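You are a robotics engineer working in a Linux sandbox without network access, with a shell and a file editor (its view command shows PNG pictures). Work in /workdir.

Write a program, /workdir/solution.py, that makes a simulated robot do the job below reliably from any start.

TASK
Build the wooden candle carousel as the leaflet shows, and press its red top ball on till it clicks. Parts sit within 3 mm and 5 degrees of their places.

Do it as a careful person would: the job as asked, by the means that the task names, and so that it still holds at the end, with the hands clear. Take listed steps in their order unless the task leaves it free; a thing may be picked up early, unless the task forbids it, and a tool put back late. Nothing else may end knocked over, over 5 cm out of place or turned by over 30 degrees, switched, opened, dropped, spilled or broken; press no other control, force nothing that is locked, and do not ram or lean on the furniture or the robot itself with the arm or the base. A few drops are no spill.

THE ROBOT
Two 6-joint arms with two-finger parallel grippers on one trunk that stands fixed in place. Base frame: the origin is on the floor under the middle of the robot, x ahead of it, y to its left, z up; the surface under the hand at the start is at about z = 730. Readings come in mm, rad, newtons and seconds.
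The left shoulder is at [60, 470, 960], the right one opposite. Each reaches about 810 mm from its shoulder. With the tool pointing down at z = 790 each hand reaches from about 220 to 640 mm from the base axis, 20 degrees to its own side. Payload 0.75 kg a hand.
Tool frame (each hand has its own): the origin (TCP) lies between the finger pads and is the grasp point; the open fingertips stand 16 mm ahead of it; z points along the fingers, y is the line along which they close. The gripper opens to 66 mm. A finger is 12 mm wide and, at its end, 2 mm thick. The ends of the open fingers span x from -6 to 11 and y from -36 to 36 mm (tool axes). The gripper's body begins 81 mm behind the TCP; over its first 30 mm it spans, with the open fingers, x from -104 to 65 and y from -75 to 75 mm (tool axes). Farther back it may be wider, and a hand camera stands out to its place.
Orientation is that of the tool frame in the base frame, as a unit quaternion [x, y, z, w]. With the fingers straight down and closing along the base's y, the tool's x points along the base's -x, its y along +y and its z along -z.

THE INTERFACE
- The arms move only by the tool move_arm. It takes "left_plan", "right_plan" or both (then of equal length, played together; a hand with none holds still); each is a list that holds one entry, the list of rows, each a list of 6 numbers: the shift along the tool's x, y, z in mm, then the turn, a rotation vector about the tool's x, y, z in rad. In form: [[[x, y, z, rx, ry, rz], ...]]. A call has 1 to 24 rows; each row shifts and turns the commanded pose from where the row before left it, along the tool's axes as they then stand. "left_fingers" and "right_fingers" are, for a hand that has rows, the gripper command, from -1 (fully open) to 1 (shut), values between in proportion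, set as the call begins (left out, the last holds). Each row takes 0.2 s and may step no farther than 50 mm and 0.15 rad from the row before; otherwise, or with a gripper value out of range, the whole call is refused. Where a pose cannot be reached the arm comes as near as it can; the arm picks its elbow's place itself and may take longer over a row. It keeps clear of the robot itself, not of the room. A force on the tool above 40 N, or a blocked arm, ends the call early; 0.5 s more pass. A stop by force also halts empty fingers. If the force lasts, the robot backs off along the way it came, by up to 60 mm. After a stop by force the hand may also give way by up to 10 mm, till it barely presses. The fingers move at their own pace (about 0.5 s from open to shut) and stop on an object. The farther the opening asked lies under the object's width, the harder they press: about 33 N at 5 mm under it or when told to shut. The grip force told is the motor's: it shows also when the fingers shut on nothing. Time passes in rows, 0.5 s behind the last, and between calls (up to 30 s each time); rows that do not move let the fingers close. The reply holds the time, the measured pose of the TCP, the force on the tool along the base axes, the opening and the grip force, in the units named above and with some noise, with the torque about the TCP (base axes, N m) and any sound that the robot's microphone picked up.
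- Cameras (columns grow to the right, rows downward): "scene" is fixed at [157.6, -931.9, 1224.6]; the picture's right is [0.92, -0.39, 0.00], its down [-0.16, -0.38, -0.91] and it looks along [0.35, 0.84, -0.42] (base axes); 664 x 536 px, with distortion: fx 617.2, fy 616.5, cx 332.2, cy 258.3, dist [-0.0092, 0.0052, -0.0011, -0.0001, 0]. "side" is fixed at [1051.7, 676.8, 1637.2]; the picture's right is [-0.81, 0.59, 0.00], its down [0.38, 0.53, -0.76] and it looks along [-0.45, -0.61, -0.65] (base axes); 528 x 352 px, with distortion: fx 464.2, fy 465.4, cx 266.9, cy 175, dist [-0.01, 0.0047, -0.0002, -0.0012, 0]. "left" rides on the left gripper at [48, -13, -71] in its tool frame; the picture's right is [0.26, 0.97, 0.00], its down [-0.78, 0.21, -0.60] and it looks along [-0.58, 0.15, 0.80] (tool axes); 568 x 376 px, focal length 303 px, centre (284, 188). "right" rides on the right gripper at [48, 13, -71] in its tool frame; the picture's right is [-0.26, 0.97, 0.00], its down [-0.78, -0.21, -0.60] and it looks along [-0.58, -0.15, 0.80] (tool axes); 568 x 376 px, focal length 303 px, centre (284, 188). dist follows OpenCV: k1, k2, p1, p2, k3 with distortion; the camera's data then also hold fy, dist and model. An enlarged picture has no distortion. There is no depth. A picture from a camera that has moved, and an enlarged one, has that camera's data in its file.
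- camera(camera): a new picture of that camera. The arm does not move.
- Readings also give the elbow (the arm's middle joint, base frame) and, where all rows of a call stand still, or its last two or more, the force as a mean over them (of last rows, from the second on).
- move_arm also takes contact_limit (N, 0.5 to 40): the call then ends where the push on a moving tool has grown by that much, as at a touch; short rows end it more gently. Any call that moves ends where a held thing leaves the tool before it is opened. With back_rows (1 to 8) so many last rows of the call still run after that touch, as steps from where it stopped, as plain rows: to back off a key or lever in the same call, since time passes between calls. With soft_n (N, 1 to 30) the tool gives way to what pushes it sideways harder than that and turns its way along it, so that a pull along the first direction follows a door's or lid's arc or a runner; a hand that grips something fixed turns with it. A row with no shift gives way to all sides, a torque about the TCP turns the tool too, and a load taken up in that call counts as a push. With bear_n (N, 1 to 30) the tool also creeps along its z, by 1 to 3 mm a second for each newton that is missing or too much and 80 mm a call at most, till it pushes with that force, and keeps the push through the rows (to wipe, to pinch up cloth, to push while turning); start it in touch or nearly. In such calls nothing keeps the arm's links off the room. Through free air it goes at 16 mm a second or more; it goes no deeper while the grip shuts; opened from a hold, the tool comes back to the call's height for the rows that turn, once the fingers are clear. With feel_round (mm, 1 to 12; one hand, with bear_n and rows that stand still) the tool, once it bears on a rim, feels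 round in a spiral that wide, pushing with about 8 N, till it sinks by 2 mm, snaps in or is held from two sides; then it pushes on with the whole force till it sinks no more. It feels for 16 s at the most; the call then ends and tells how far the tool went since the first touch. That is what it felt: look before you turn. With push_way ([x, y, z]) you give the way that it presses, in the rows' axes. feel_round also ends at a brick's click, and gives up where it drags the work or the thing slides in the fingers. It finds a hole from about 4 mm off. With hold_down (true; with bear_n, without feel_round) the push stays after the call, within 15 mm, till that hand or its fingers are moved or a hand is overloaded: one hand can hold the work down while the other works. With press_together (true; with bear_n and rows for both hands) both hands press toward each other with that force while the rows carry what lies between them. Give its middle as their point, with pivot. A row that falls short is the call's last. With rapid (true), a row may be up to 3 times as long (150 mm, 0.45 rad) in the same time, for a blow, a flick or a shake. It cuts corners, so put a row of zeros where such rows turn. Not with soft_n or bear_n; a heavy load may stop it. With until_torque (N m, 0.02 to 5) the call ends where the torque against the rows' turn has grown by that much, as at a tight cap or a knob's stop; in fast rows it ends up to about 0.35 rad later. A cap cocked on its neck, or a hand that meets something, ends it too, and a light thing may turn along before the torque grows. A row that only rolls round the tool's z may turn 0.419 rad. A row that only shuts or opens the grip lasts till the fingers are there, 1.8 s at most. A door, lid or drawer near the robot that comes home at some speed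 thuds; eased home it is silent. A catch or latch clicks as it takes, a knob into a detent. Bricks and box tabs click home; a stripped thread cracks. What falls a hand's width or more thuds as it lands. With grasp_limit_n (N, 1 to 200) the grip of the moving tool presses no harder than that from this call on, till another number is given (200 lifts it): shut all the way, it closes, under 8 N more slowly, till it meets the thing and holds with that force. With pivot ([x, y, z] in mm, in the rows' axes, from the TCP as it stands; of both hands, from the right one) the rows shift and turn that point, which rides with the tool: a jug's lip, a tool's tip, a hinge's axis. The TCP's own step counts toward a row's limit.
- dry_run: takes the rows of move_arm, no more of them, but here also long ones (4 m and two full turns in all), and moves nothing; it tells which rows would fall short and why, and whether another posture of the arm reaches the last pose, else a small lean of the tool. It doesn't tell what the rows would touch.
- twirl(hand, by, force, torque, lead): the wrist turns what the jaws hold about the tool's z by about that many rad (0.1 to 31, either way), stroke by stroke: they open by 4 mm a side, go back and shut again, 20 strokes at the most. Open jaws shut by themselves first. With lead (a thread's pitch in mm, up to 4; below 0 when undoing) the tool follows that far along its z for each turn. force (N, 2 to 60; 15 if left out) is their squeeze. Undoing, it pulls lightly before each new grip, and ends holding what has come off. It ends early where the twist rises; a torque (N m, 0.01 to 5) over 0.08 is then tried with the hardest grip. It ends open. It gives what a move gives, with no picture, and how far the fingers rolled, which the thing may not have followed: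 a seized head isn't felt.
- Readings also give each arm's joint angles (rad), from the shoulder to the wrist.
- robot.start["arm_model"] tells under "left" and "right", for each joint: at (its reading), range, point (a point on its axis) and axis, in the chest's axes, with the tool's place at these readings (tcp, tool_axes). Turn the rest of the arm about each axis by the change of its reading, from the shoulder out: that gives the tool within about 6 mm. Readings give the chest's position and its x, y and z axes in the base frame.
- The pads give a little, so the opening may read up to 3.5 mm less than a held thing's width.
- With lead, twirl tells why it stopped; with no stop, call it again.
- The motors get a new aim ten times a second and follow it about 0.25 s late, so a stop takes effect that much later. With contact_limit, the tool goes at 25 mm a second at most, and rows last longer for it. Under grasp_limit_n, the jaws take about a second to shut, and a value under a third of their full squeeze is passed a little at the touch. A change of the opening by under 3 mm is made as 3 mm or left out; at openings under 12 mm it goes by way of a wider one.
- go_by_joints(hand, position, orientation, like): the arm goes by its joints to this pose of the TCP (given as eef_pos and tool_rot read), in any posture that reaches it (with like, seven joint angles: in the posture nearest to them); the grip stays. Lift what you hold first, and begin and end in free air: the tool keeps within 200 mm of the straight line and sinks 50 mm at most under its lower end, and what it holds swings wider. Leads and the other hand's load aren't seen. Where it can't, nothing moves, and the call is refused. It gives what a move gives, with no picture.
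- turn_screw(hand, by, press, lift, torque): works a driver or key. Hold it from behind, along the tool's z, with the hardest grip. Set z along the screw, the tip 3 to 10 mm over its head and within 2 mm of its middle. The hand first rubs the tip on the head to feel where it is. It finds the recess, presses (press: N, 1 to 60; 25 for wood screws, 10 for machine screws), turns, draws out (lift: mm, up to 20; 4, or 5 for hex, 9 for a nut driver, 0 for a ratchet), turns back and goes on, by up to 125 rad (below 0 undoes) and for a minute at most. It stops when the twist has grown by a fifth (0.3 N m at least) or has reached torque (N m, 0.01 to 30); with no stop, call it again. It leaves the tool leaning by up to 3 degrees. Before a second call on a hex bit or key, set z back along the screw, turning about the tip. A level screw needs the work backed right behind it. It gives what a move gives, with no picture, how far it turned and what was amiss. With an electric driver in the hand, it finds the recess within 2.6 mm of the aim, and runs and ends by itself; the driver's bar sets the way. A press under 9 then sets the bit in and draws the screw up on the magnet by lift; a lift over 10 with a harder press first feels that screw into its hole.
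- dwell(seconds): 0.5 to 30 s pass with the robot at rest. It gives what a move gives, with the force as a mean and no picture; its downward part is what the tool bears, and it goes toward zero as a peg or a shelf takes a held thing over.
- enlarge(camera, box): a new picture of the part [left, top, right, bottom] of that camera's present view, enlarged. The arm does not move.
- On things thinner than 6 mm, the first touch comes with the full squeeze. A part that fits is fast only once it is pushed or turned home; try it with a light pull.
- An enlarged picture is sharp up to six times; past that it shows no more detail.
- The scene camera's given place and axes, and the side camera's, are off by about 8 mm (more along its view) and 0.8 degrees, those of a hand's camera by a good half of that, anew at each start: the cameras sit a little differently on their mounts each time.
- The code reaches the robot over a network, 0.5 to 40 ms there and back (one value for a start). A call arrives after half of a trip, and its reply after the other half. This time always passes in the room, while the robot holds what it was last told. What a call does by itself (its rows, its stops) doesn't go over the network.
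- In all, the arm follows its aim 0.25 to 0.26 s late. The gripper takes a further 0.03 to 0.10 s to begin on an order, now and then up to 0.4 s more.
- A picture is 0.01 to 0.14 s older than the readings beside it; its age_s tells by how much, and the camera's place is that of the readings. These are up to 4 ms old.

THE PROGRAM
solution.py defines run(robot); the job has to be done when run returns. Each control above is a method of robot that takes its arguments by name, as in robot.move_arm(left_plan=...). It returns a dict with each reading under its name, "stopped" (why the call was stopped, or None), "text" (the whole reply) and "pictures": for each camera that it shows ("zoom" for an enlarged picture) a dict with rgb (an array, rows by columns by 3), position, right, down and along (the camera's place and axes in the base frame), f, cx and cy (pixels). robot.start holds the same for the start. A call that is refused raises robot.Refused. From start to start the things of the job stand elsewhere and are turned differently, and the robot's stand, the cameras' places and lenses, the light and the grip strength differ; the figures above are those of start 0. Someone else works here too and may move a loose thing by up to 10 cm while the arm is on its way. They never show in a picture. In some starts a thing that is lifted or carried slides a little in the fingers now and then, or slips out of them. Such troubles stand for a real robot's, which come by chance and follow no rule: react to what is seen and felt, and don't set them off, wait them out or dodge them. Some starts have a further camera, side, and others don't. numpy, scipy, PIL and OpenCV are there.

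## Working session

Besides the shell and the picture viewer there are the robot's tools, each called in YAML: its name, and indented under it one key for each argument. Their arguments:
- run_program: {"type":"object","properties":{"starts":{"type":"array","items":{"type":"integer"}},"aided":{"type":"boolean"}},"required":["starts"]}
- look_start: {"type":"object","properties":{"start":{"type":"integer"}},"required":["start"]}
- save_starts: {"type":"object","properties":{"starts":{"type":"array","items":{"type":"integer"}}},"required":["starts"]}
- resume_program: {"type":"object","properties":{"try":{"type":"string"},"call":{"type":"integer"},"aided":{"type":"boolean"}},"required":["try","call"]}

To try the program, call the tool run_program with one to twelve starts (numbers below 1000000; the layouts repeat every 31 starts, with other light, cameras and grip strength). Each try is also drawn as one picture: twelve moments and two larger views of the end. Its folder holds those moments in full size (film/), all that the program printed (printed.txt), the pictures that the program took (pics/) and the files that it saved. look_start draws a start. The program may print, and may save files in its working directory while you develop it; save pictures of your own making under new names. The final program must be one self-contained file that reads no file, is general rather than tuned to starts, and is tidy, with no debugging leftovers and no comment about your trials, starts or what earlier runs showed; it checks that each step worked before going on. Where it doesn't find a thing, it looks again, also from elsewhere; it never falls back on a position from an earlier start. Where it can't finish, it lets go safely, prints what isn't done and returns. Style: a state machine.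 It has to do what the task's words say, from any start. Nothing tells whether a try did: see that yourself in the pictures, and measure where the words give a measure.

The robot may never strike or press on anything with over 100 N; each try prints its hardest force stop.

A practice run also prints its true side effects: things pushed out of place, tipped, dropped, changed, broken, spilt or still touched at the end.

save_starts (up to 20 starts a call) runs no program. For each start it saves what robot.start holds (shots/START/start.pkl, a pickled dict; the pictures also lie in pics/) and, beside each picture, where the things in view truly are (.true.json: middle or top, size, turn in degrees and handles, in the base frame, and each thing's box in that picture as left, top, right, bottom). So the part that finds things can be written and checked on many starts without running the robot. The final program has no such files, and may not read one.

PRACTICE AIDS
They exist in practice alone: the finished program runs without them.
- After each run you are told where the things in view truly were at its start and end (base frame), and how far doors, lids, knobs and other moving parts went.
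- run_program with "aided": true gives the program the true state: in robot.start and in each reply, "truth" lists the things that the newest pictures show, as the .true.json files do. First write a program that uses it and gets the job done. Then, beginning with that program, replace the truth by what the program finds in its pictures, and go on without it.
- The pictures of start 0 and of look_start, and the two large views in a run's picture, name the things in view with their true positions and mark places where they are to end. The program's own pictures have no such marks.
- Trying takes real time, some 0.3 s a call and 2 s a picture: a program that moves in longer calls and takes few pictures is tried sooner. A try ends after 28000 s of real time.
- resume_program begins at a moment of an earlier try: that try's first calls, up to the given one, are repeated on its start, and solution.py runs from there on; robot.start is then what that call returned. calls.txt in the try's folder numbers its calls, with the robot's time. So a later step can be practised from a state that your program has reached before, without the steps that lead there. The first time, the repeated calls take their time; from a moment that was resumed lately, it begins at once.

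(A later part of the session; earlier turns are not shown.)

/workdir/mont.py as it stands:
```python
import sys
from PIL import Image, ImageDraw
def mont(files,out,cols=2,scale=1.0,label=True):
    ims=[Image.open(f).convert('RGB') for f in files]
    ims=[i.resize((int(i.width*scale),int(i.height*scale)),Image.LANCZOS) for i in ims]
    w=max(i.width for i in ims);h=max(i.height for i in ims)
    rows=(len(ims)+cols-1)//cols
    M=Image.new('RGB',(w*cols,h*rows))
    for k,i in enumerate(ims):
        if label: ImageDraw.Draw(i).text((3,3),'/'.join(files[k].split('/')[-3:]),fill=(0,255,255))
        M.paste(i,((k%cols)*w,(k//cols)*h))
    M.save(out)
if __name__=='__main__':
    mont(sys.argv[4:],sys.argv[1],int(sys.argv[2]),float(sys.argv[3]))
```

```bash
cd /workdir && cat dev/e_arm.py
```

```text
# ---------------------------------------------------------------- the arms

SHOULDERS = {"left": np.array([60.0, 470, 960]), "right": np.array([60.0, -470, 960])}
TIP, PAD_X, OPEN = 16.0, 3.5, 66.0      # fingertips ahead of the TCP, their middle beside it, widest opening


def finger_section(depth):
    """A finger's extent at a depth behind its tip: along x, and outward from the tip's inner face."""
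    return (np.interp(depth, [0, 66, 89], [-1.4, -28.5, -20]), np.interp(depth, [0, 48, 66, 89], [8.4, 18, 27.5, 20]),
            0.11 * depth, np.interp(depth, [0, 46, 76], [1.6, 23, 27.5]))


def finger_shape(side):
    """The front of a finger as its own camera sees it."""
    sections = [(depth, finger_section(depth)) for depth in (0, 40)]
    shape = Shape().solid([(x, side * y, 14.5 - depth) for depth, s in sections for x in s[:2] for y in s[2:]], BLACK)
    shape.edges = shape.edges[shape.edges[:, 2] > -24]
    shape.edges[:, 13] = OUTLINE
    return shape.done()


def hand_spheres():
    """Spheres (x, y, z, radius) that fill the shut hand, and the way each one moves as the fingers open."""
    rows = []
    for depth in (1, 3.5, 6.5, 10, 14.5, 20, 27, 36, 48, 62, 78):
        x0, x1, y0, y1 = finger_section(depth)
        r = (y1 - y0) / 2
        for x in np.linspace(x0 + 0.8 * r, x1 - 0.8 * r, 4 if depth < 7 or depth > 50 else 3):
            rows += [(x, side * (y0 + r), TIP - depth, r, side) for side in (-1, 1)]
    rows += [(21, side * 24, -53, 6.5, side) for side in (-1, 1)]
    rows += [(x, y, -87, 16, 0) for x in (-8, 8) for y in np.linspace(-63, 63, 7)]
    rows += [(x, side * y, z, r, 0) for side in (-1, 1) for x, y, z, r in
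             [(-26, 18, -100, 16), (22, 16, -96, 14), (52, 16, -86, 13), (-80, 8, -120, 21), (-97, 8, -110, 20)]]
    rows += [(-10, 0, -120, 30, 0), (-52, 0, -122, 20, 0), (0, 0, -160, 40, 0), (0, 0, -200, 40, 0)]
    return np.array(rows)


HAND_SPHERES = hand_spheres()
FOREARM_STOPS, UPPER_ARM_STOPS = np.linspace(0, 0.85, 7)[:, None], np.linspace(0, 0.8, 5)[:, None]
RADII = np.r_[HAND_SPHERES[:, 3], [36] * len(FOREARM_STOPS), [48] * len(UPPER_ARM_STOPS)]
STIFFNESS = np.array([100, 240, 280, 60, 190, 30])                # of the joints, in N m a rad
PLAY_OF_JOINTS = np.array([3.1, 12.3, 5.3, 3.4, 4.4, 4.5]) / 1000   # half of each one's dead band, unloaded
JITTER = np.repeat([0.8, 0.0025], 3)                              # of the pose at which the motors aim
JOINT_SETS = np.column_stack(grid(*[[0, 1]] * 6))[1:]
LOCAL_SPREAD = np.array([0.9, 0.9, 0.9, 0.003, 0.003, 0.003])    # what the calibration leaves unexplained


def hand_points(width):
    return HAND_SPHERES[:, :3] + np.outer(HAND_SPHERES[:, 4], Y) * width / 2


def picture_pose(picture):
    R = Rotation.from_matrix(np.c_[picture["right"], picture["down"], picture["along"]]).as_matrix()
    return pose(picture["position"], R)


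class Setback(Exception):
    """A step did not go as planned."""


class Blocked(Setback):
    """There is no way to a posture."""


class Stopped(Setback):
    """A move ended early."""

    def __init__(self, why, arm=None):
        super().__init__(why)
        self.arm = arm


class Arm:
    """One arm: where its hand truly is, and moves that allow for the friction in its joints."""

    # Calibration: joint offsets, the shift and turn of the arm's root, and those of the hand on the wrist.
    SPREAD = np.r_[[0.02, 0.015, 0.015, 0.06, 0.03, 0.035], [15, 15, 4], [0.008] * 3, [1.0] * 3, [0.008] * 3]
    # Servo: the shift and turn of the true command from the one reckoned, and each joint's play and bias.
    SERVO_SPREAD = np.r_[[3] * 3, [0.006] * 3, [0.001, 0.003, 0.002, 0.001, 0.001, 0.001], [0.0005, 0.003, 0.002, 0.002, 0.002, 0.001]]

    def __init__(self, robot, hand, sounds):
        self.robot, self.hand, self.shoulder, self.sounds = robot, hand, SHOULDERS[hand], sounds
        self.errors, self.doubt = np.zeros(18), np.diag(self.SPREAD ** 2)
        self.outlooks = []                             # postures from which it has looked over the table
        self.touch_up = np.eye(4)                      # what the latest pictures added to the calibration
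        self.read(robot.start)
        self.way = np.zeros(6)                         # which way each joint is being driven
        self.play, self.bias, self.servo_doubt = PLAY_OF_JOINTS.copy(), np.zeros(6), np.diag(self.SERVO_SPREAD ** 2)
        self.command = self.q + 0.8 * self.lead(self.q, 0)
        self.mount = inv(forward(self.shoulder, self.q)) @ picture_pose(robot.start["pictures"][hand])
        self.hold = None                               # how it holds a part
        self.trail = np.array([self.q])                # the postures of its latest move

    @property
    def held(self):
        return self.hold and self.hold.part

    @property
    def grip(self):
        """The held part's pose in the tool's frame."""
        return inv(self.hold.T)

    def read(self, reply):
        """Takes the joint angles from a reply, sharpened by the finer reading of the tool's pose."""
        q = np.delete(reply[self.hand + "_joint angles"], 2) * MIRROR[self.hand]
        T = pose(reply[self.hand + "_eef_pos"], Rotation.from_quat(reply[self.hand + "_tool_rot"]).as_matrix())
        weight = 1 / np.repeat([0.08, 0.0007], 3)
        A = np.vstack([jacobian(self.shoulder, q) * weight[:, None], np.eye(6) / 0.0006])
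        miss = step_between(forward(self.shoulder, q), T, T[:3, 3]) * weight
        self.q = q + np.linalg.lstsq(A, np.r_[miss, np.zeros(6)], rcond=None)[0]
        self.width = reply[self.hand + "_width"]
        self.sounds += re.findall(r"\b(click|snap|pop)\b", " ".join(re.findall(r"heard:.*", reply["text"])))

    # ---- where the hand is

    def model(self, q, errors):
        flange = nudged(forward(self.shoulder, q + errors[..., :6]), errors[..., 6:12], self.shoulder)
        return flange @ pose(errors[..., 12:15], turn(errors[..., 15:]))

    def slopes(self, q, about):
        """How the tool's pose, taken about a point, changes with each calibration value."""
        varied = self.model(q, self.errors + 1e-5 * np.eye(18))
        return step_between(self.model(q, self.errors), varied, about).T / 1e-5

    @property
    def tool(self):
        return self.touch_up @ self.model(self.q, self.errors)

    def solve(self, T):
        """The joint readings at which the tool has these poses."""
        wrist = pose(self.errors[12:15], turn(self.errors[15:]))
        root = self.touch_up @ nudged(np.eye(4), self.errors[6:12], self.shoulder)
        return inverse(self.shoulder, inv(root) @ T @ inv(wrist)) - self.errors[:6]

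    def strain(self, q):
        """How awkward postures are: 0 when easy, about 1 for each joint near its limit, infinite beyond."""
        wrist_out = UPPER_ARM * np.sin(q[..., 1:2] + UPPER_BEND) + FOREARM * np.sin(q[..., 1:2] + q[..., 2:3])
        room = np.concatenate([np.minimum(q - Q_MIN, Q_MAX - q) / [0.3, 0.2, 0.65, 0.5, 0.4, 0.5], wrist_out / 100 - 1.1], -1)
        with np.errstate(invalid="ignore"):
            cost = np.maximum(1 - room, 0) ** 2 @ [2, 2, 6, 2, 2, 2, 2] + 0.03 * q[..., 3] ** 2 + 0.01 * q[..., 5] ** 2
            return np.where(np.all(room > 0.08, -1), cost, np.inf)

    def points(self, q, width):
        """The centres of the spheres that fill the arm, in one posture or many."""
        _, joints, _ = chain(self.shoulder, q + self.errors[:6])
        root, elbow, wrist = (joints[..., k:k + 1, :] + self.errors[6:9] for k in (0, 2, 3))
        hand = apply(self.touch_up @ self.model(q, self.errors), hand_points(width))
        return np.concatenate([hand, elbow + FOREARM_STOPS * (wrist - elbow), root + UPPER_ARM_STOPS * (elbow - root)], -2)

    def spheres(self):
        return np.c_[self.points(self.q, self.width), RADII]

    def camera(self):
        """The prior on the pose of the hand's camera."""
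        body, about = Body(self.hand, None, self.tool @ self.mount), self.tool[:3, 3]
        J = self.slopes(self.q, about)
        prior = Prior(body, 0, 0, about)
        prior.root = np.linalg.cholesky(J @ self.doubt @ J.T + np.diag(LOCAL_SPREAD ** 2))
        return prior

    def sighted(self, prior):
        """Takes the camera's fitted pose as true for the moves that follow, and betters the calibration by it."""
        camera, before = prior.body, self.errors
        J = self.slopes(self.q, prior.about)
        miss = step_between(self.model(self.q, self.errors) @ self.mount, camera.T, prior.about)
        surprise = miss @ np.linalg.solve(J @ self.doubt @ J.T + np.diag(LOCAL_SPREAD ** 2), miss)
        sighting(self, camera, miss, surprise)  #dev
        self.doubt = self.doubt * np.clip(surprise / 25, 1, 4)
        expected = J @ self.doubt @ J.T + np.diag(LOCAL_SPREAD ** 2)
        gain = self.doubt @ J.T @ np.linalg.inv(expected)
        for _ in range(3):
            miss = step_between(self.model(self.q, self.errors) @ self.mount, camera.T, prior.about)
            self.errors = before + gain @ (miss + J @ (self.errors - before))
        self.doubt = self.doubt - gain @ (expected - camera.spread) @ gain.T + np.diag((0.015 * self.SPREAD) ** 2)
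        self.touch_up = camera.T @ inv(self.model(self.q, self.errors) @ self.mount)

    # ---- moves

    def lead(self, q, way):
        """How far the command must lie from each joint to drive it this way, or with 0 to leave it at rest."""
        T, points, axes = chain(self.shoulder, q)
        weights = [(7.8, (points[1] + points[2]) / 2, 2), (6.9, (points[2] + points[3]) / 2, 3), (2.9, points[3], 4),
                   (7.4, apply(T, [-15, 0, -115]), 6)]
        load = sum(w * np.cross(axes, points - p)[:, 2] * (np.arange(6) < n) for w, p, n in weights) / 1000
        return way * (self.play + abs(load) * [0, 0.001, 0.0007, 0, 0, 0]) - load * [0, 0.0031, 0.0013, 0.011, 0.0035, 0] + self.bias

    def learn(self, driven):
        """Betters the servo's values by where the driven joints have come to."""
        J = jacobian(self.shoulder, self.command)
        to_joints = np.linalg.inv(J)
        about_shoulder = np.eye(6)
        about_shoulder[:3, 3:] = np.cross(np.eye(3), forward(self.shoulder, self.command)[:3, 3] - self.shoulder).T
        H = np.c_[to_joints @ about_shoulder, -np.diag(self.way), -np.eye(6)]
        noise = (to_joints * JITTER ** 2) @ to_joints.T + 1e-6 * np.eye(6)
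        miss = (self.q + self.lead(self.q, self.way) - self.command)[driven]
        expected = (H @ self.servo_doubt @ H.T + noise)[np.ix_(driven, driven)]
        if miss @ np.linalg.solve(expected, miss) < 60:
            gain = self.servo_doubt @ H[driven].T @ np.linalg.inv(expected)
            change = gain @ miss
            self.command, self.play, self.bias = self.command + H[:, :6] @ change[:6], self.play + change[6:12], self.bias + change[12:]
            self.servo_doubt = self.servo_doubt - gain @ expected @ gain.T
        self.servo_doubt += np.diag((0.05 * self.SERVO_SPREAD) ** 2)

    def send(self, commands, **options):
        """Takes the command through these joint angles, one row each."""
        for k in range(0, len(commands), 24):
            batch = commands[k:k + 24]
            poses = forward(self.shoulder, np.vstack([self.command, batch]))
            steps = inv(poses[:-1]) @ poses[1:]
            rows = np.c_[steps[:, :3, 3], rotvec(steps[:, :3, :3])]
            reply = self.robot.move_arm(**{self.hand + "_plan": [rows.tolist()]}, **options)
            self.read(reply)
            said(self, reply)  #dev
            self.command = batch[-1].copy()
            if reply["stopped"] or "out of reach" in reply["text"]:
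                self.command, self.servo_doubt = self.q.copy(), np.diag((2 * self.SERVO_SPREAD) ** 2)
                raise Stopped(f"the {self.hand} arm stopped: {reply['stopped'] or 'out of reach'}", self)

    def follow(self, path, pace=44.0, free=True, **options):
        """Moves the joints from where they are through the given readings, at most `pace` mm a row."""
        path = np.vstack([self.q, path])
        poses = forward(self.shoulder, path)
        between = step_between(poses[:-1], poses[1:], poses[:-1, :3, 3])
        effort = np.max([np.linalg.norm(between[:, :3], axis=1) / pace, np.linalg.norm(between[:, 3:], axis=1) / 0.11,
                         abs(np.diff(path, axis=0)).max(1) / 0.14], 0)
        along = np.r_[0, np.cumsum(effort + 1e-9)]
        stops = np.linspace(0, along[-1], int(along[-1]) + 2)
        path = np.column_stack([np.interp(stops, along, joint) for joint in path.T])
        steps = np.diff(path, axis=0)
        ways = np.sign(steps) * (abs(steps) > 0.0004 / len(steps))
        leads = np.array([self.lead(q, way) for q, way in zip(path[1:], ways)])
        slack = leads[0] - (self.command - self.q)
        commands = np.vstack([self.command + 0.8 * slack, path[1:] + leads])[int(len(steps) == 1):]
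        self.trail, self.way = path, ways[-1]
        self.send(self.within_rows(commands), **options)
        logged(self, path, 1, free)  #dev
        driven = self.way * (path[-1] - path[max(len(path) - 4, 0)]) > 0.0025
        if free and driven.any():
            self.learn(driven)

    def retreat(self):
        """Goes back a little along a move that ended early."""
        reached = np.argmin(np.linalg.norm(self.trail - self.q, axis=1))
        self.follow(self.trail[[max(reached - 1, 0), max(reached - 2, 0)]], 12.0, False)

    def within_rows(self, commands):
        """The same commands, with any step that is too long for a row split up."""
        commands = np.vstack([self.command, commands])
        poses = forward(self.shoulder, commands)
        steps = step_between(poses[:-1], poses[1:], poses[:-1, :3, 3])
        counts = np.maximum(np.linalg.norm(steps[:, :3], axis=1) / 49, np.linalg.norm(steps[:, 3:], axis=1) / 0.147)
        return np.vstack([np.linspace(a, b, int(n) + 2)[1:] for a, b, n in zip(commands, commands[1:], counts)])

    def line(self, start, goal):
        """Joint readings along the straight way between two poses of the tool."""
        step = step_between(start, goal, start[:3, 3])
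        count = int(np.linalg.norm(step * [1, 1, 1, 100, 100, 100]) / 6) + 2
        return self.solve(nudged(start, np.linspace(0, 1, count)[1:, None] * step, start[:3, 3]))

    def glide(self, goal, pace=12.0, **options):
        """Moves the tool straight to a pose nearby."""
        path = self.line(self.tool, goal)
        if not np.all((path > Q_MIN - 0.04) & (path < Q_MAX + 0.04)) or abs(np.diff(np.vstack([self.q, path]), axis=0)).max() > 0.5:
            raise Setback(f"the {self.hand} arm cannot reach there")
        self.follow(path, pace, **options)

    def edge(self, goal, point, free=True):
        """One short move toward a pose, true at a point that rides with the tool.

        Only those joints are driven that do more good than their jitter does harm; friction holds the rest."""
        here, weight = apply(self.tool @ inv(goal), point), np.array([1, 1, 0.6, 45, 45, 45])
        J = self.slopes(self.q, here)[:, :6] * weight[:, None] * JOINT_SETS[:, None]
        low, high = np.clip(Q_MIN - self.q, -0.2, 0), np.clip(Q_MAX - self.q, 0, 0.2)
        miss, steps, cure = step_between(self.tool, goal, here) * weight, 0, np.linalg.pinv(J, 1e-3)
        for _ in range(2):
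            steps = np.clip(steps + (cure @ miss[..., None])[..., 0], low, high)
            miss = step_between(self.touch_up @ self.model(self.q + steps, self.errors), goal, point) * weight
        jitter = np.sum((J @ np.linalg.inv(jacobian(self.shoulder, self.q)) * JITTER) ** 2, (1, 2))
        doubt = np.sum(np.sum(J ** 2, 1) * (self.play * np.where(steps * self.way > 0, 0.1, 0.3)) ** 2, 1)
        best = np.argmin(np.sum(miss ** 2, 1) + 0.6 * jitter + doubt + 0.03 * JOINT_SETS.sum(1))
        self.follow([self.q + steps[best]], 8.0, free)

    def reach(self, goal, point, within):
        """Glides to a pose, and edges on while a point that rides with the tool misses its place."""
        self.glide(goal, 8.0)
        for _ in range(3):
            if np.linalg.norm(apply(self.tool @ inv(goal), point) - point) > within:
                self.edge(goal, point)

    def lean(self, q, force, point):
        """How far the command must lie beyond the joints for the hand to bear on a point with a force (N)."""
        torque = np.cross(point - forward(self.shoulder, q)[:3, 3], force)
        return jacobian(self.shoulder, q).T @ np.r_[force, torque] / 1000 / STIFFNESS

    def push(self, force, point, rows=5):
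        """Leans on a point with a force for a moment."""
        lean = self.lean(self.q, force, point + forward(self.shoulder, self.q)[:3, 3] - self.tool[:3, 3])
        pressed = self.q + self.lead(self.q, np.clip(lean / 0.004, -1, 1)) + lean
        self.trail = np.array([self.q])
        self.send(self.within_rows(np.vstack([np.linspace(self.command, pressed, rows), pressed, pressed])))
        self.send(self.within_rows(np.linspace(pressed, self.q + self.lead(self.q, 0), 3)))

    def fingers(self, width, rows=1):
        """Sets the opening while the arm stands still; 0 shuts the fingers on what is between them."""
        self.send(np.tile(self.command, (rows, 1)), **self.opening(width))

    def opening(self, width):
        return {self.hand + "_fingers": float(np.clip(1 - 2 * width / OPEN, -1, 1))}
```

```bash
cd /workdir && cat dev/g_room.py dev/f_space.py; ls runs/044_start35 | grep -E "(09[2-6]|10[0-9])[0-9]" | tr '\n' ' '; grep -v '^\[' runs/044_start35/log.txt | head -30
```

```text
# ---------------------------------------------------------------- the room

FINGERS = {side: finger_shape(side) for side in (-1, 1)}
FURNITURE = {"stand tray": (-20, -252, 0), "rack tray": (-20, 252, 0), "leaflet": (172, 191, 0)}   # beside the base
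TRAYS = ("stand tray", "rack tray")
SIGHT = unit([0, -0.27, 1])          # the direction in a hand's camera that the fingers leave free
FLAT = np.array([1, 1, 1e-3])        # spreads of a thing that stands on the table: shifts, and turns
UPRIGHT = np.array([1e-4, 1e-4, 1])
WAYS = [(12, 0.1, 44.0), (6, 0.1, 36.0), (5, 0.01, 18.0)]     # to travel: margin, widening and pace
ROTORS = {"turntable": 120 * DEG, "hub": 60 * DEG}      # what spins, and the turn that repeats it


class Room:
    """What is known of the things and the cameras, and the looking that keeps it up to date."""

    def __init__(self, robot):
        self.robot, self.sounds = robot, []
        self.arms = [Arm(robot, hand, self.sounds) for hand in HANDS]
        self.lenses = robot.start["pictures"]
        self.fixed, self.base, self.furniture, self.parts = [], None, {}, []

    @property
    def clicked(self):
        """Whether the ball was heard to click on, and not to pop off since."""
        return bool(self.sounds) and self.sounds[-1] != "pop"

    def other(self, arm):
        return self.arms[1 - self.arms.index(arm)]

    def bodies(self):
        """Everything known, with what is held placed by its hand."""
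        for arm in self.arms:
            if arm.held is not None:
                arm.held.T = arm.tool @ arm.grip
        return [self.base, *self.furniture.values(), *self.parts]

    def built(self, kind):
        """The built-in things of a kind."""
        return [self.base] if kind == "base" else [part for part in self.parts if part.name == kind and part.place]

    def riders(self, host):
        """The built-in parts that move with a thing."""
        direct = [part for part in self.parts if part.place and part.place.host == host.name]
        return direct + [rider for part in direct for rider in self.riders(part)]

    def fast_on(self, host):
        """The built-in parts that cannot turn apart from a thing."""
        return [part for part in self.parts if part.place and part.place.host == host.name and part.name not in ROTORS]

    def lying_on(self, tray):
        """The loose parts on a tray."""
        return [part for part in self.parts if not part.place and all(part is not arm.held for arm in self.arms)
                and np.all(abs(apply(inv(tray.T), part.middle))[:2] < [150, 130])]

    def spin(self, rotor, angle):
        """Notes that a rotor has turned."""
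        Prior(rotor, 0, 0, riders=self.riders(rotor)).put(nudged(rotor.T, np.r_[0, 0, 0, angle * Z], rotor.p))

    def askew(self, rotor):
        """How far a rotor is turned from how the leaflet shows it."""
        return wrap(heading(inv(self.base.T) @ rotor.T) - ROTORS[rotor.name] / 2, ROTORS[rotor.name])

    def seat(self, place):
        """The pose of a part in this place."""
        return self.built(place.host)[0].T @ place.T

    def seated(self, part):
        """The pose of a built-in part if it sat true in its place, turned as it is."""
        seat = self.seat(part.place)
        return seat @ spin(heading(inv(seat) @ part.T))

    def leeway(self, rotor, rocking, turning, without=None):
        """How far a rotor may have stirred on its seat, with what sits fast on it. The frame holds the turntable upright."""
        steadied = rotor.name == "turntable" and self.built("frame")
        rocking = 0.003 if steadied else rocking
        prior = Prior(rotor, 0.5 + 10 * rocking, [rocking, rocking, turning], rotor.p, riders=[p for p in self.fast_on(rotor) if p is not without])
        prior.T = self.seated(rotor) if steadied else pose(self.seat(rotor.place)[:3, 3], rotor.T[:3, :3])
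        return prior

    def sits(self, part, place):
        """Whether a part sits in a place. A vane droops in its slot, and the hub rocks under the vanes."""
        local = inv(self.seat(place)) @ part.T
        lean = {"vane": 7.5, "hub": 5.5}.get(part.name, 4.0) * DEG
        return np.linalg.norm(local[:3, 3]) < 2.6 and angle_between(local[:3, 2], Z) < lean

    def take_stock(self):
        """Tells anew, from their poses, which parts sit in their places."""
        for part in self.parts:
            part.place = None
        for place in PLACES:
            for part in self.parts:
                if part.name == place.kind and self.built(place.host) and self.sits(part, place):
                    part.place = place
                    break

    def open_places(self):
        return [place for place in PLACES if all(part.place is not place for part in self.parts)]

    def racked(self, part):
        """Whether a part is a vane that stands in its rack."""
        tray, holders = HOLDERS["vane"]
        apart = np.linalg.norm((self.furniture[tray].T @ np.array(holders))[:, :3, 3] - part.p, axis=1)
        return part.name == "vane" and part.up[2] > 0.98 and apart.min() < 5

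    def floor(self, points, margin=0.0):
        """The height of the table or the tray under each point."""
        height = np.full(len(points), TABLE)
        for name in TRAYS:
            local = abs(apply(inv(self.furniture[name].T), points))
            height[np.maximum(local[:, 0] - 150, local[:, 1] - 130) < margin + 1] += TRAY_TOP
        height[np.linalg.norm((points - self.base.p)[:, :2], axis=1) < 90] += BASE_TOP
        return height

    def travel(self, arm, goal, width=None, alone=False, ways=WAYS):
        """Takes an arm to a posture by the widest way that is free. If it is to be alone there, the other arm makes room."""
        other, opening = self.other(arm), max(arm.width, width or 0)
        if not np.all(np.isfinite(goal)):
            raise Blocked(f"the {arm.hand} arm cannot reach there")
        if alone and (cdist(arm.points(goal, OPEN), other.points(other.q, OPEN)) - RADII - RADII[:, None]).min() < 45:
            self.travel(other, REST)
        arm.touch_up = np.eye(4)
        for margin, widening, pace in ways:
            path = Space(self, arm).route(goal, opening, margin, widening)
            if path is not None:
                note("narrow way", margin) if margin < 12 else 0  #dev
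                return arm.follow(path, min(pace, 32.0) if arm.hold else pace, **({} if width is None else arm.opening(width)))
            if alone and abs(other.q - REST).max() > 0.1:
                self.travel(other, REST)
        raise Blocked(f"no free way for the {arm.hand} arm")

    def come_clear(self, arm):
        """Frees a hand that has stopped close to something: an empty one opens and backs off, a full one rises."""
        if arm.hold is None and Space(self, arm).clearance(arm.q, arm.width) < 4:
            arm.fingers(min(arm.width + 12, OPEN), 3)
            arm.glide(arm.tool @ pose(-30 * Z), 8.0)
        for _ in range(3):
            if arm.hold and Space(self, arm).clearance(arm.q, arm.width, apply(arm.grip, arm.held.shape.skin)) < 3:
                arm.glide(shifted(arm.tool, 20 * Z), 5.0)

    # ---- pictures

    def shoot(self, camera, middle=None, radius=None):
        """A view from a camera: all that it sees, or enlarged round a point."""
        lens = self.lenses[camera.name]
        at = half = np.array(lens["rgb"].shape[1::-1]) / 2
        if middle is not None:
            local = apply(inv(camera.T), middle)
            whole, half = 2 * half, half * np.clip(lens["f"] * radius / local[2] / half[1], 1 / 6, 1)
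            at = np.clip([lens["cx"], lens["cy"]] + lens["f"] * local[:2] / local[2], half, whole - half)
        box = np.r_[at - half, at + half].round().astype(int).tolist()
        picture = self.robot.enlarge(camera=camera.name, box=box)["pictures"]["zoom"]
        return View(picture, camera, np.vstack([arm.spheres() for arm in self.arms]))

    def framed(self, camera, point):
        lens, local = self.lenses[camera.name], apply(inv(camera.T), point)
        return np.all(abs(lens["f"] * local[:2]) < np.multiply([lens["cx"], lens["cy"]], local[2]))

    def in_sight(self, eye, points, spheres, bodies):
        """The share of the points that no sphere and no body hides from an eye."""
        rays, to = points - eye, spheres[:, :3] - eye
        along = np.clip(rays @ to.T / np.sum(rays ** 2, 1)[:, None], 0, 1)
        apart = np.linalg.norm(along[..., None] * rays[:, None] - to, axis=2) - spheres[:, 3]
        hidden = (apart[:, np.linalg.norm(to, axis=1) > 25] < 1).any(1)
        for body in bodies:
            back = inv(body.T)
            hidden |= body.shape.hides(apply(back, eye), apply(back, points), 1.0)
        return 1 - hidden.mean()

    def fixed_views(self, middle, radius, points, without=()):
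        """Enlarged views, and priors, from those fixed cameras that can see enough of the points."""
        spheres = np.vstack([arm.spheres() for arm in self.arms])
        bodies = [b for b in self.bodies() if b not in without]
        views, priors = [], []
        for fixed in self.fixed:
            if self.framed(fixed, middle) and self.in_sight(fixed.p, points, spheres, bodies) > 0.4:
                camera = Body(fixed.name, None, fixed.T)
                views.append(self.shoot(camera, middle, radius))
                priors.append(Prior(camera, 0.4, 0.002, self.base.p))
        return views, priors

    def viewpoints(self, arm, target, distances, elevations):
        """Postures in which the arm's camera looks at a target; with the eye's place and the strain of each."""
        distance, elevation, azimuth, roll = grid(distances, np.multiply(elevations, DEG), np.arange(24) * 15 * DEG, np.arange(8) * 45 * DEG)
        eyes = target + polar(distance * np.cos(elevation), azimuth, distance * np.sin(elevation))
        R = axis_turn(2, azimuth) @ axis_turn(1, -np.pi / 2 - elevation) @ axis_turn(2, roll) @ swing(SIGHT, Z)
        q = arm.solve(pose(eyes, R) @ inv(arm.mount))
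        strain = arm.strain(q)
        keep = np.isfinite(strain)
        return q[keep], eyes[keep], strain[keep]

    # ---- getting to know the room

    def find_mount(self, arm):
        """Finds where a hand's camera sits, from the outlines of the fingers."""
        camera = Body(arm.hand, None, arm.mount)
        prior = Prior(camera, 4.5, 0.008)
        for width in (OPEN, 24, OPEN):
            if abs(arm.width - width) > 2:
                arm.fingers(width, 3)
            view = View(self.robot.camera(camera=arm.hand)["pictures"][arm.hand], camera)
            fingers = [Body("finger", shape, pose(side * arm.width / 2 * Y)) for side, shape in FINGERS.items()]
            if camera.spread is None:
                hunt([view], fingers, prior, fingers, 3000)
            refine([view], fingers, [prior], fingers, (10, 6, 3))
            prior = Prior(camera, 0, 0)
            prior.root = np.linalg.cholesky(camera.spread * 2)
        arm.mount = camera.T
        note("mount", agreement([view], fingers, fingers)[0])  #dev
        return agreement([view], fingers, fingers)[0]

    def find_base(self, camera):
        """Finds the base, the trays and the leaflet with a fixed camera, and tells how well they agree."""
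        guess = np.array([480, -70, TABLE])
        self.base = Body("base", SHAPES["base"], pose(guess))
        self.furniture = {name: Body(name, SHAPES[name], pose(guess + at)) for name, at in FURNITURE.items()}
        bodies, given = self.bodies(), camera.T.copy()
        wide = self.shoot(camera)
        hunt([wide], bodies, Prior(camera, [70, 90, 4], [0.005, 0.005, 0.04], guess), draws=8000)
        hunt([wide], [self.base], Prior(camera, [10, 10, 2], [0.003, 0.003, 0.03], guess))
        fit = self.place_camera(camera)
        step, about = step_between(camera.T, given, camera.p) * [1, 1, 0, 0, 0, 1], camera.p
        for body in [camera] + bodies:
            body.T = nudged(body.T, step, about)
        return fit

    def place_camera(self, camera):
        """Fits a fixed camera to the base, and tells how well it agrees."""
        close, bodies = self.shoot(camera, self.base.middle, 125), self.bodies()
        for shift, tilt in (([12, 12, 45], 0.016), ([2, 2, 25], 0.016)):
            prior = Prior(camera, shift, tilt, self.base.p, camera.T[:3, :3])
            hunt([close], [self.base], prior, bodies, 4000)
            refine([close], [self.base], [prior], bodies, (10, 5, 3))
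        note("camera", camera.name, agreement([close], [self.base], bodies)[0])  #dev
        return agreement([close], [self.base], bodies)[0]

    def follow(self, body, riders, enough):
        """Finds the base or a tray again, with what it bears, if too few of their edges show where they were.

        Tells whether they are seen to have stayed."""
        views, bodies = [self.shoot(camera, body.middle, 260) for camera in self.fixed], self.bodies()
        group, before = [body, *riders], body.T
        best = (agreement(views, group, bodies)[0] + 0.05, before)
        for angle in np.array([0, -25, 25, -50, 50]) * DEG:
            if best[0] < enough:
                Prior(body, 0, 0, riders=riders).put(before @ spin(angle))
                for shift, tilt in ((55, 0.12), (6, 0.05)):
                    prior = Prior(body, shift * FLAT, tilt * UPRIGHT, riders=riders)
                    hunt(views, group, prior, bodies, 4000)
                refine(views, group, [prior], bodies)
                share, length = agreement(views, group, bodies)
                best = max(best, (share * (share > FOUND and length > 300), body.T), key=first)
        Prior(body, 0, 0, riders=riders).put(best[1])
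        note("follow", body.name, best[0], miss(body.T, before, body.p))  #dev
        return best[0] > FOUND and abs(apply(body.T, body.shape.skin) - apply(before, body.shape.skin)).max() < 2

    def follow_base(self):
        return self.follow(self.base, self.riders(self.base), SURE)

    def fixed_survey(self):
        """Views of the whole table from the fixed cameras."""
        return [self.shoot(camera, apply(self.base.T, [20, y, 40]), 210) for camera in self.fixed for y in (-260, 0, 260)]

    def place_furniture(self, views):
        bodies = self.bodies()
        for body in self.furniture.values():
            hunt(views, [body], Prior(body, 9 * FLAT, 0.025 * UPRIGHT), bodies)
        self.adjust(views)

    def adjust(self, views):
        """Fits the cameras of the views, the furniture and the loose parts together."""
        bodies = self.bodies()
        priors = [Prior(camera, 3, 0.006, self.base.p) for camera in dict.fromkeys(view.camera for view in views)]
        priors += [Prior(body, 4, 0.015) if name == "leaflet" else Prior(body, 4 * FLAT, 0.015 * UPRIGHT)
                   for name, body in self.furniture.items()]
        refine(views, bodies, priors + [Prior(part, 1.5, 0.03) for part in self.parts], bodies, (6, 3, 3))

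    def overlook(self, arm, target):
        """Takes a hand high over a place, in a new posture, and returns its views from there."""
        q, eyes, cost = self.viewpoints(arm, target, [300, 380], [50, 65, 80])
        cost += (eyes[:, 2] < 1020) * 10 + 0.1 * abs(q - arm.q).max(1)
        for earlier in arm.outlooks:
            cost += 1.5 * np.exp(-np.sum(((q - earlier) / [0.5, 1, 1, 0.7, 1, 1.5]) ** 2, 1))
        space = Space(self, arm)
        for k in np.argsort(cost)[:200]:
            if arm.points(q[k], OPEN)[:, 2].min() > 945 and space.clearance(q[k], OPEN) > 15:
                self.travel(arm, q[k], OPEN)
                break
        arm.outlooks.append(arm.q)
        prior, bodies = arm.camera(), self.bodies()
        views = [self.shoot(prior.body), self.shoot(prior.body, target, 140)]
        hunt(views[:1], bodies, prior, bodies, 4000)
        refine(views, bodies, [prior], bodies, (8, 5, 3, 3))
        if agreement(views[:1], bodies, bodies)[0] < 0.4:
            return []
        arm.sighted(prior)
        return views


# ---------------------------------------------------------------- free space

REST = np.array([0.0, -0.55, 1.65, 0.0, 1.5, 0.0])
ROBOT_STAND = np.column_stack(grid(np.arange(0, 161, 20), np.arange(-600, 601, 20), [790, 835]))
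# Far from the fingertips the hand's place is less sure, so a gap there counts for less.
SURENESS = 1 / (1 + np.r_[np.linalg.norm(HAND_SPHERES[:, :3] - TIP * Z, axis=1), [250] * (len(RADII) - len(HAND_SPHERES))] / 100)


class Space:
    """The room as it stands, for one arm to move in."""

    def __init__(self, room, arm, without=(), mind_other_arm=True):
        self.room, self.arm = room, arm
        other = room.other(arm)
        bodies = [b for b in room.bodies() if b is not arm.held and b not in without]
        self.cloud = cKDTree(np.vstack([apply(b.T, b.shape.skin) for b in bodies] + [ROBOT_STAND]))
        self.spheres = other.spheres() if mind_other_arm else np.c_[other.points(REST, OPEN), RADII]

    def gaps(self, points, radii):
        """How far spheres lie from the things, the table and the other arm."""
        flat, radii = points.reshape(-1, 3), np.broadcast_to(radii, points.shape[:-1]).ravel()
        gap = np.minimum(self.cloud.query(flat, distance_upper_bound=90)[0], flat[:, 2] + 1 - self.room.floor(flat, radii))
        near = cdist(flat, self.spheres[-16:, :3]).min(1) < 260
        if near.any():
            gap[near] = np.minimum(gap[near], (cdist(flat[near], self.spheres[:, :3]) - self.spheres[:, 3]).min(1))
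        return (gap - radii).reshape(points.shape[:-1])

    def clearance(self, q, width, load=None):
        """The least gap (mm) round the arm, and round the points of a load in its tool's frame, in each posture."""
        points = self.arm.points(q, width)
        gap = (self.gaps(points, RADII) * SURENESS).min(-1)
        bracket, forearm = points[..., len(HAND_SPHERES) - 14:len(HAND_SPHERES) - 4, None, :], points[..., None, -9:-5, :]
        gap = np.minimum(gap, np.linalg.norm(bracket - forearm, axis=-1).min((-1, -2)) - 48)
        if load is not None:
            gap = np.minimum(gap, self.gaps(apply(self.arm.touch_up @ self.arm.model(q, self.arm.errors), load), 2.0).min(-1))
        return gap

    def route(self, goal, width, margin, widening):
        """Postures that lead from the arm's present one to the goal with a margin (mm), or None.

        From an end that is tighter than the margin, the gap has to widen at least at the given rate."""
        arm = self.arm
        load = None if arm.held is None else apply(arm.grip, arm.held.shape.skin[::4])
        nodes = [arm.q, goal, REST]
        for q in (arm.q, goal, (arm.q + goal) / 2):
            T = arm.model(q, arm.errors)
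            nodes += [q + lift * np.array([0, -1, bend, 0, 0, 0]) for lift in (0.15, 0.35, 0.6) for bend in (0, 1)]
            nodes += [arm.solve(shifted(T, d)) for d in (50 * Z, 110 * Z, -60 * T[:3, 2], 60 * (Z - T[:3, 2]))]
        nodes = np.array(nodes[:2] + [q for q in nodes[2:] if np.isfinite(arm.strain(q))])
        gaps = self.clearance(nodes, width, load)
        keep = (gaps > margin) | (np.arange(len(nodes)) < 2)
        nodes, needs = nodes[keep], np.minimum(gaps[keep] - 1.0, margin)
        places = arm.model(nodes, arm.errors)[:, :3, 3]
        lengths = np.maximum(cdist(places, places), 300 * cdist(nodes, nodes, "chebyshev")) + 25
        clear = set()
        while True:
            total, previous = dijkstra(lengths, indices=0, return_predecessors=True)
            if np.isinf(total[1]):
                return None
            chain_back = [1]
            while chain_back[-1]:
                chain_back.append(previous[chain_back[-1]])
            for a, b in zip(chain_back[1:], chain_back):
                share, gain = np.linspace(0, 1, int(lengths[a, b] / 10)), widening * lengths[a, b]
                need = np.minimum(np.minimum(needs[a] + share * gain, needs[b] + (1 - share) * gain), margin)
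                if (a, b) not in clear and np.any(self.clearance(nodes[a] + np.outer(share, nodes[b] - nodes[a]), width, load) < need):
                    lengths[a, b] = lengths[b, a] = np.inf
                    break
                clear.add((a, b))
            else:
                stops = nodes[chain_back[::-1]]
                return np.vstack([np.linspace(a, b, 12)[1:] for a, b in zip(stops, stops[1:])])
ck0928_carry.pkl ck0928_fit.pkl ck1096_recover.pkl ck1099_recover.pkl lk0925.pkl lk0931.pkl lk0941.pkl lk0946.pkl lk0952.pkl lk0960.pkl lk1000.pkl lk1010.pkl lk1020.pkl lk1030.pkl lk1040.pkl lk1056.pkl lk1066.pkl lk1080.pkl look0927.jpg look0935.jpg look0945.jpg look0950.jpg look0956.jpg look0965.jpg look1006.jpg look1016.jpg look1026.jpg look1036.jpg look1046.jpg look1062.jpg look1072.jpg look1086.jpg 
```

```bash
cd /workdir && cat dev/z_dev.py | head -120; ./py mont.py tmp/m.png 1 0.55 runs/044_start35/look0945.jpg runs/044_start35/look0950.jpg runs/044_start35/look0956.jpg runs/044_start35/look0965.jpg; sed -n 945,972p runs/044_start35/calls.txt | cut -c1-200
```

```text
# ---- dev only
import pickle as _pk, os as _os, time as _tm, json as _js, sys as _sys, re as _re
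np.set_printoptions(suppress=True, linewidth=220, precision=2)
DEV = dict(calls=0, out=None, t0=_tm.time(), sim=0.0, looks=0, cfg={})


def note(*a):
    if DEV['out']:
        print('[%d %.0fs %.0fr]' % (DEV['calls'], DEV['sim'], _tm.time() - DEV['t0']), *[np.round(np.array(x, float), 2).tolist() if isinstance(x, (float, np.floating, tuple)) else x for x in a], file=DEV['out'], flush=True)


def trace(e):
    if not isinstance(e, Setback) and DEV['out']:
        import traceback; traceback.print_exc(file=DEV['out']); DEV['out'].flush()


def miss(A, B, about):
    return (step_between(B, A, about) * [1, 1, 1, 1 / DEG, 1 / DEG, 1 / DEG]).round(1).tolist()


def tilt_of(hold):
    T = hold.T
    return int(round(np.arctan2(np.hypot(T[0, 2], T[1, 2]), -T[2, 2]) / DEG)) * (1 if T[2, 0] > 0 else -1)


def said(arm, reply):
    if DEV['cfg'].get('raw') and reply['stopped']: note('stopped', reply['stopped'])
    extra = [l for l in reply['text'].split('\n') if l and not _re.match(r'(time_s|left_|right_|chest|truth|\w+ joints allow)', l)]
    if extra: note('said', arm.hand, extra)
    if DEV['cfg'].get('forces'): note('force', reply[arm.hand + '_wrist_force'], reply[arm.hand + '_width'])


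def logged(arm, path, driven, free):
    if DEV['out']:
        with open('moves.txt', 'a') as f:
            print(HANDS.index(arm.hand), int(free), int(arm.hold is not None), *path[0], *path[-1], *arm.command, *arm.q, *(arm.way * driven), *(path[-1] - path[-2]), file=f)


def sighting(arm, camera, miss, surprise):
    if DEV['out']:
        with open('sight.txt', 'a') as f:
            print(DEV['calls'], HANDS.index(arm.hand), int(arm.hold is not None), surprise, *arm.q, *arm.way, *(camera.T @ inv(arm.mount))[:3].ravel(), *miss, *np.sqrt(np.diag(camera.spread)), file=f)


def sketch(look):
    ims = []
    for v in look.views:
        im = np.clip(v.rgb, 0, 255).astype(np.uint8)[..., ::-1].copy()
        for c in contours([v], look.others + [look.part], look.bodies, 300):
            c.scan(4); ok = ((abs(c.offset) < 1.6) & (c.merit > 0.25)).any(1)
            for u, o in zip(c.origin, ok):
                col = ((0, 255, 0) if o else (0, 0, 255)) if c.body is look.part else ((255, 255, 0) if o else (255, 0, 255))
                cv2.circle(im, tuple((u * 16).astype(int)), 16, col, -1, cv2.LINE_AA, 4)
        cv2.putText(im, v.camera.name, (3, 14), 0, 0.5, (0, 255, 255), 1)
        ims.append(cv2.resize(im, (568, 376), interpolation=cv2.INTER_AREA))
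    while len(ims) % 3: ims.append(ims[0] * 0)
    return np.vstack([np.hstack(ims[k:k + 3]) for k in range(0, len(ims), 3)])


def looked(look):
    per = ['%s%.2f/%d' % (v.camera.name[:2], *agreement([v], [look.part], look.bodies)) for v in look.views]
    low = sorted((s, int(n), b.name) for b in look.others for s, n in [agreement(look.wide, [b], look.bodies)] if n > 2 * b.shape.radius + 100)[:1]
    note('look', look.part.name, '%.2f' % agreement(look.views, [look.part], look.bodies)[0], ' '.join(per), 'low', *['%.2f/%d %s' % l for l in low], 'sd', np.sqrt(np.diag(look.part.spread))[:3].round(2).tolist())
    if DEV['out']:
        cv2.imwrite('look%04d.jpg' % DEV['calls'], sketch(look), [cv2.IMWRITE_JPEG_QUALITY, 85])


class _Counting:
    def __init__(self, robot): self._r = robot
    def __getattr__(self, name):
        f = getattr(self._r, name)
        if name in ('start', 'Refused'): return f
        def call(**kw):
            DEV['calls'] += 1
            r = f(**kw)
            DEV['sim'] = r.get('time_s', DEV['sim'])
            return r
        return call


def _ids():
    table = {'place%d' % k: p for k, p in enumerate(PLACES)}
    table.update({'shape' + k: s for k, s in SHAPES.items()})
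    table.update({'class' + k: c for k, c in globals().items() if isinstance(c, type) and c.__module__ == Job.__module__})
    return table


def dump_job(job, path):
    back = {id(v): k for k, v in _ids().items()}
    class P(_pk.Pickler):
        def persistent_id(self, o):
            if o is job.room.robot: return 'robot'
            if o is job.room.lenses: return 'lenses'
            return back.get(id(o))
    with open(path, 'wb') as f: P(f, 1).dump(job)


def load_job(path, robot):
    table = _ids(); table['robot'] = robot
    table['lenses'] = _pk.load(open(_os.path.dirname(path) + '/lenses.pkl', 'rb'))
    class U(_pk.Unpickler):
        def persistent_load(self, k): return table[k]
    return U(open(path, 'rb')).load()


def before_look(room, arms, part, spot):
    if DEV['out'] and DEV.get('job'):
        DEV['job'].look_args = arms, part, spot
        dump_job(DEV['job'], 'lk%04d.pkl' % DEV['calls'])


def checkpoint(job):
    DEV['job'] = job
    note('=====', job.state)
    dump_job(job, 'ck%04d_%s.pkl' % (DEV['calls'], job.state))
    cfg = DEV['cfg']
    built = sum(bool(p.place) for p in job.room.parts)
    DEV['states'] = DEV.get('states', 0) + 1
945 1100.6 s enlarge
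946 1102.3 s move_arm
947 1102.3 s enlarge
948 1102.5 s enlarge
949 1102.5 s enlarge
950 1102.7 s enlarge
951 1105.6 s move_arm
952 1106.4 s move_arm
953 1106.5 s enlarge
954 1107.1 s enlarge
955 1107.2 s enlarge
956 1107.6 s enlarge
957 1110.1 s move_arm
958 1111.5 s move_arm
959 1112.2 s move_arm
960 1113.0 s move_arm
961 1113.0 s enlarge
962 1113.1 s enlarge
963 1113.2 s enlarge
964 1113.3 s enlarge
965 1113.8 s enlarge
966 1118.8 s move_arm
967 1119.9 s move_arm
968 1120.8 s move_arm
969 1121.7 s move_arm
970 1122.4 s move_arm
971 1122.5 s enlarge
972 1122.6 s enlarge
```

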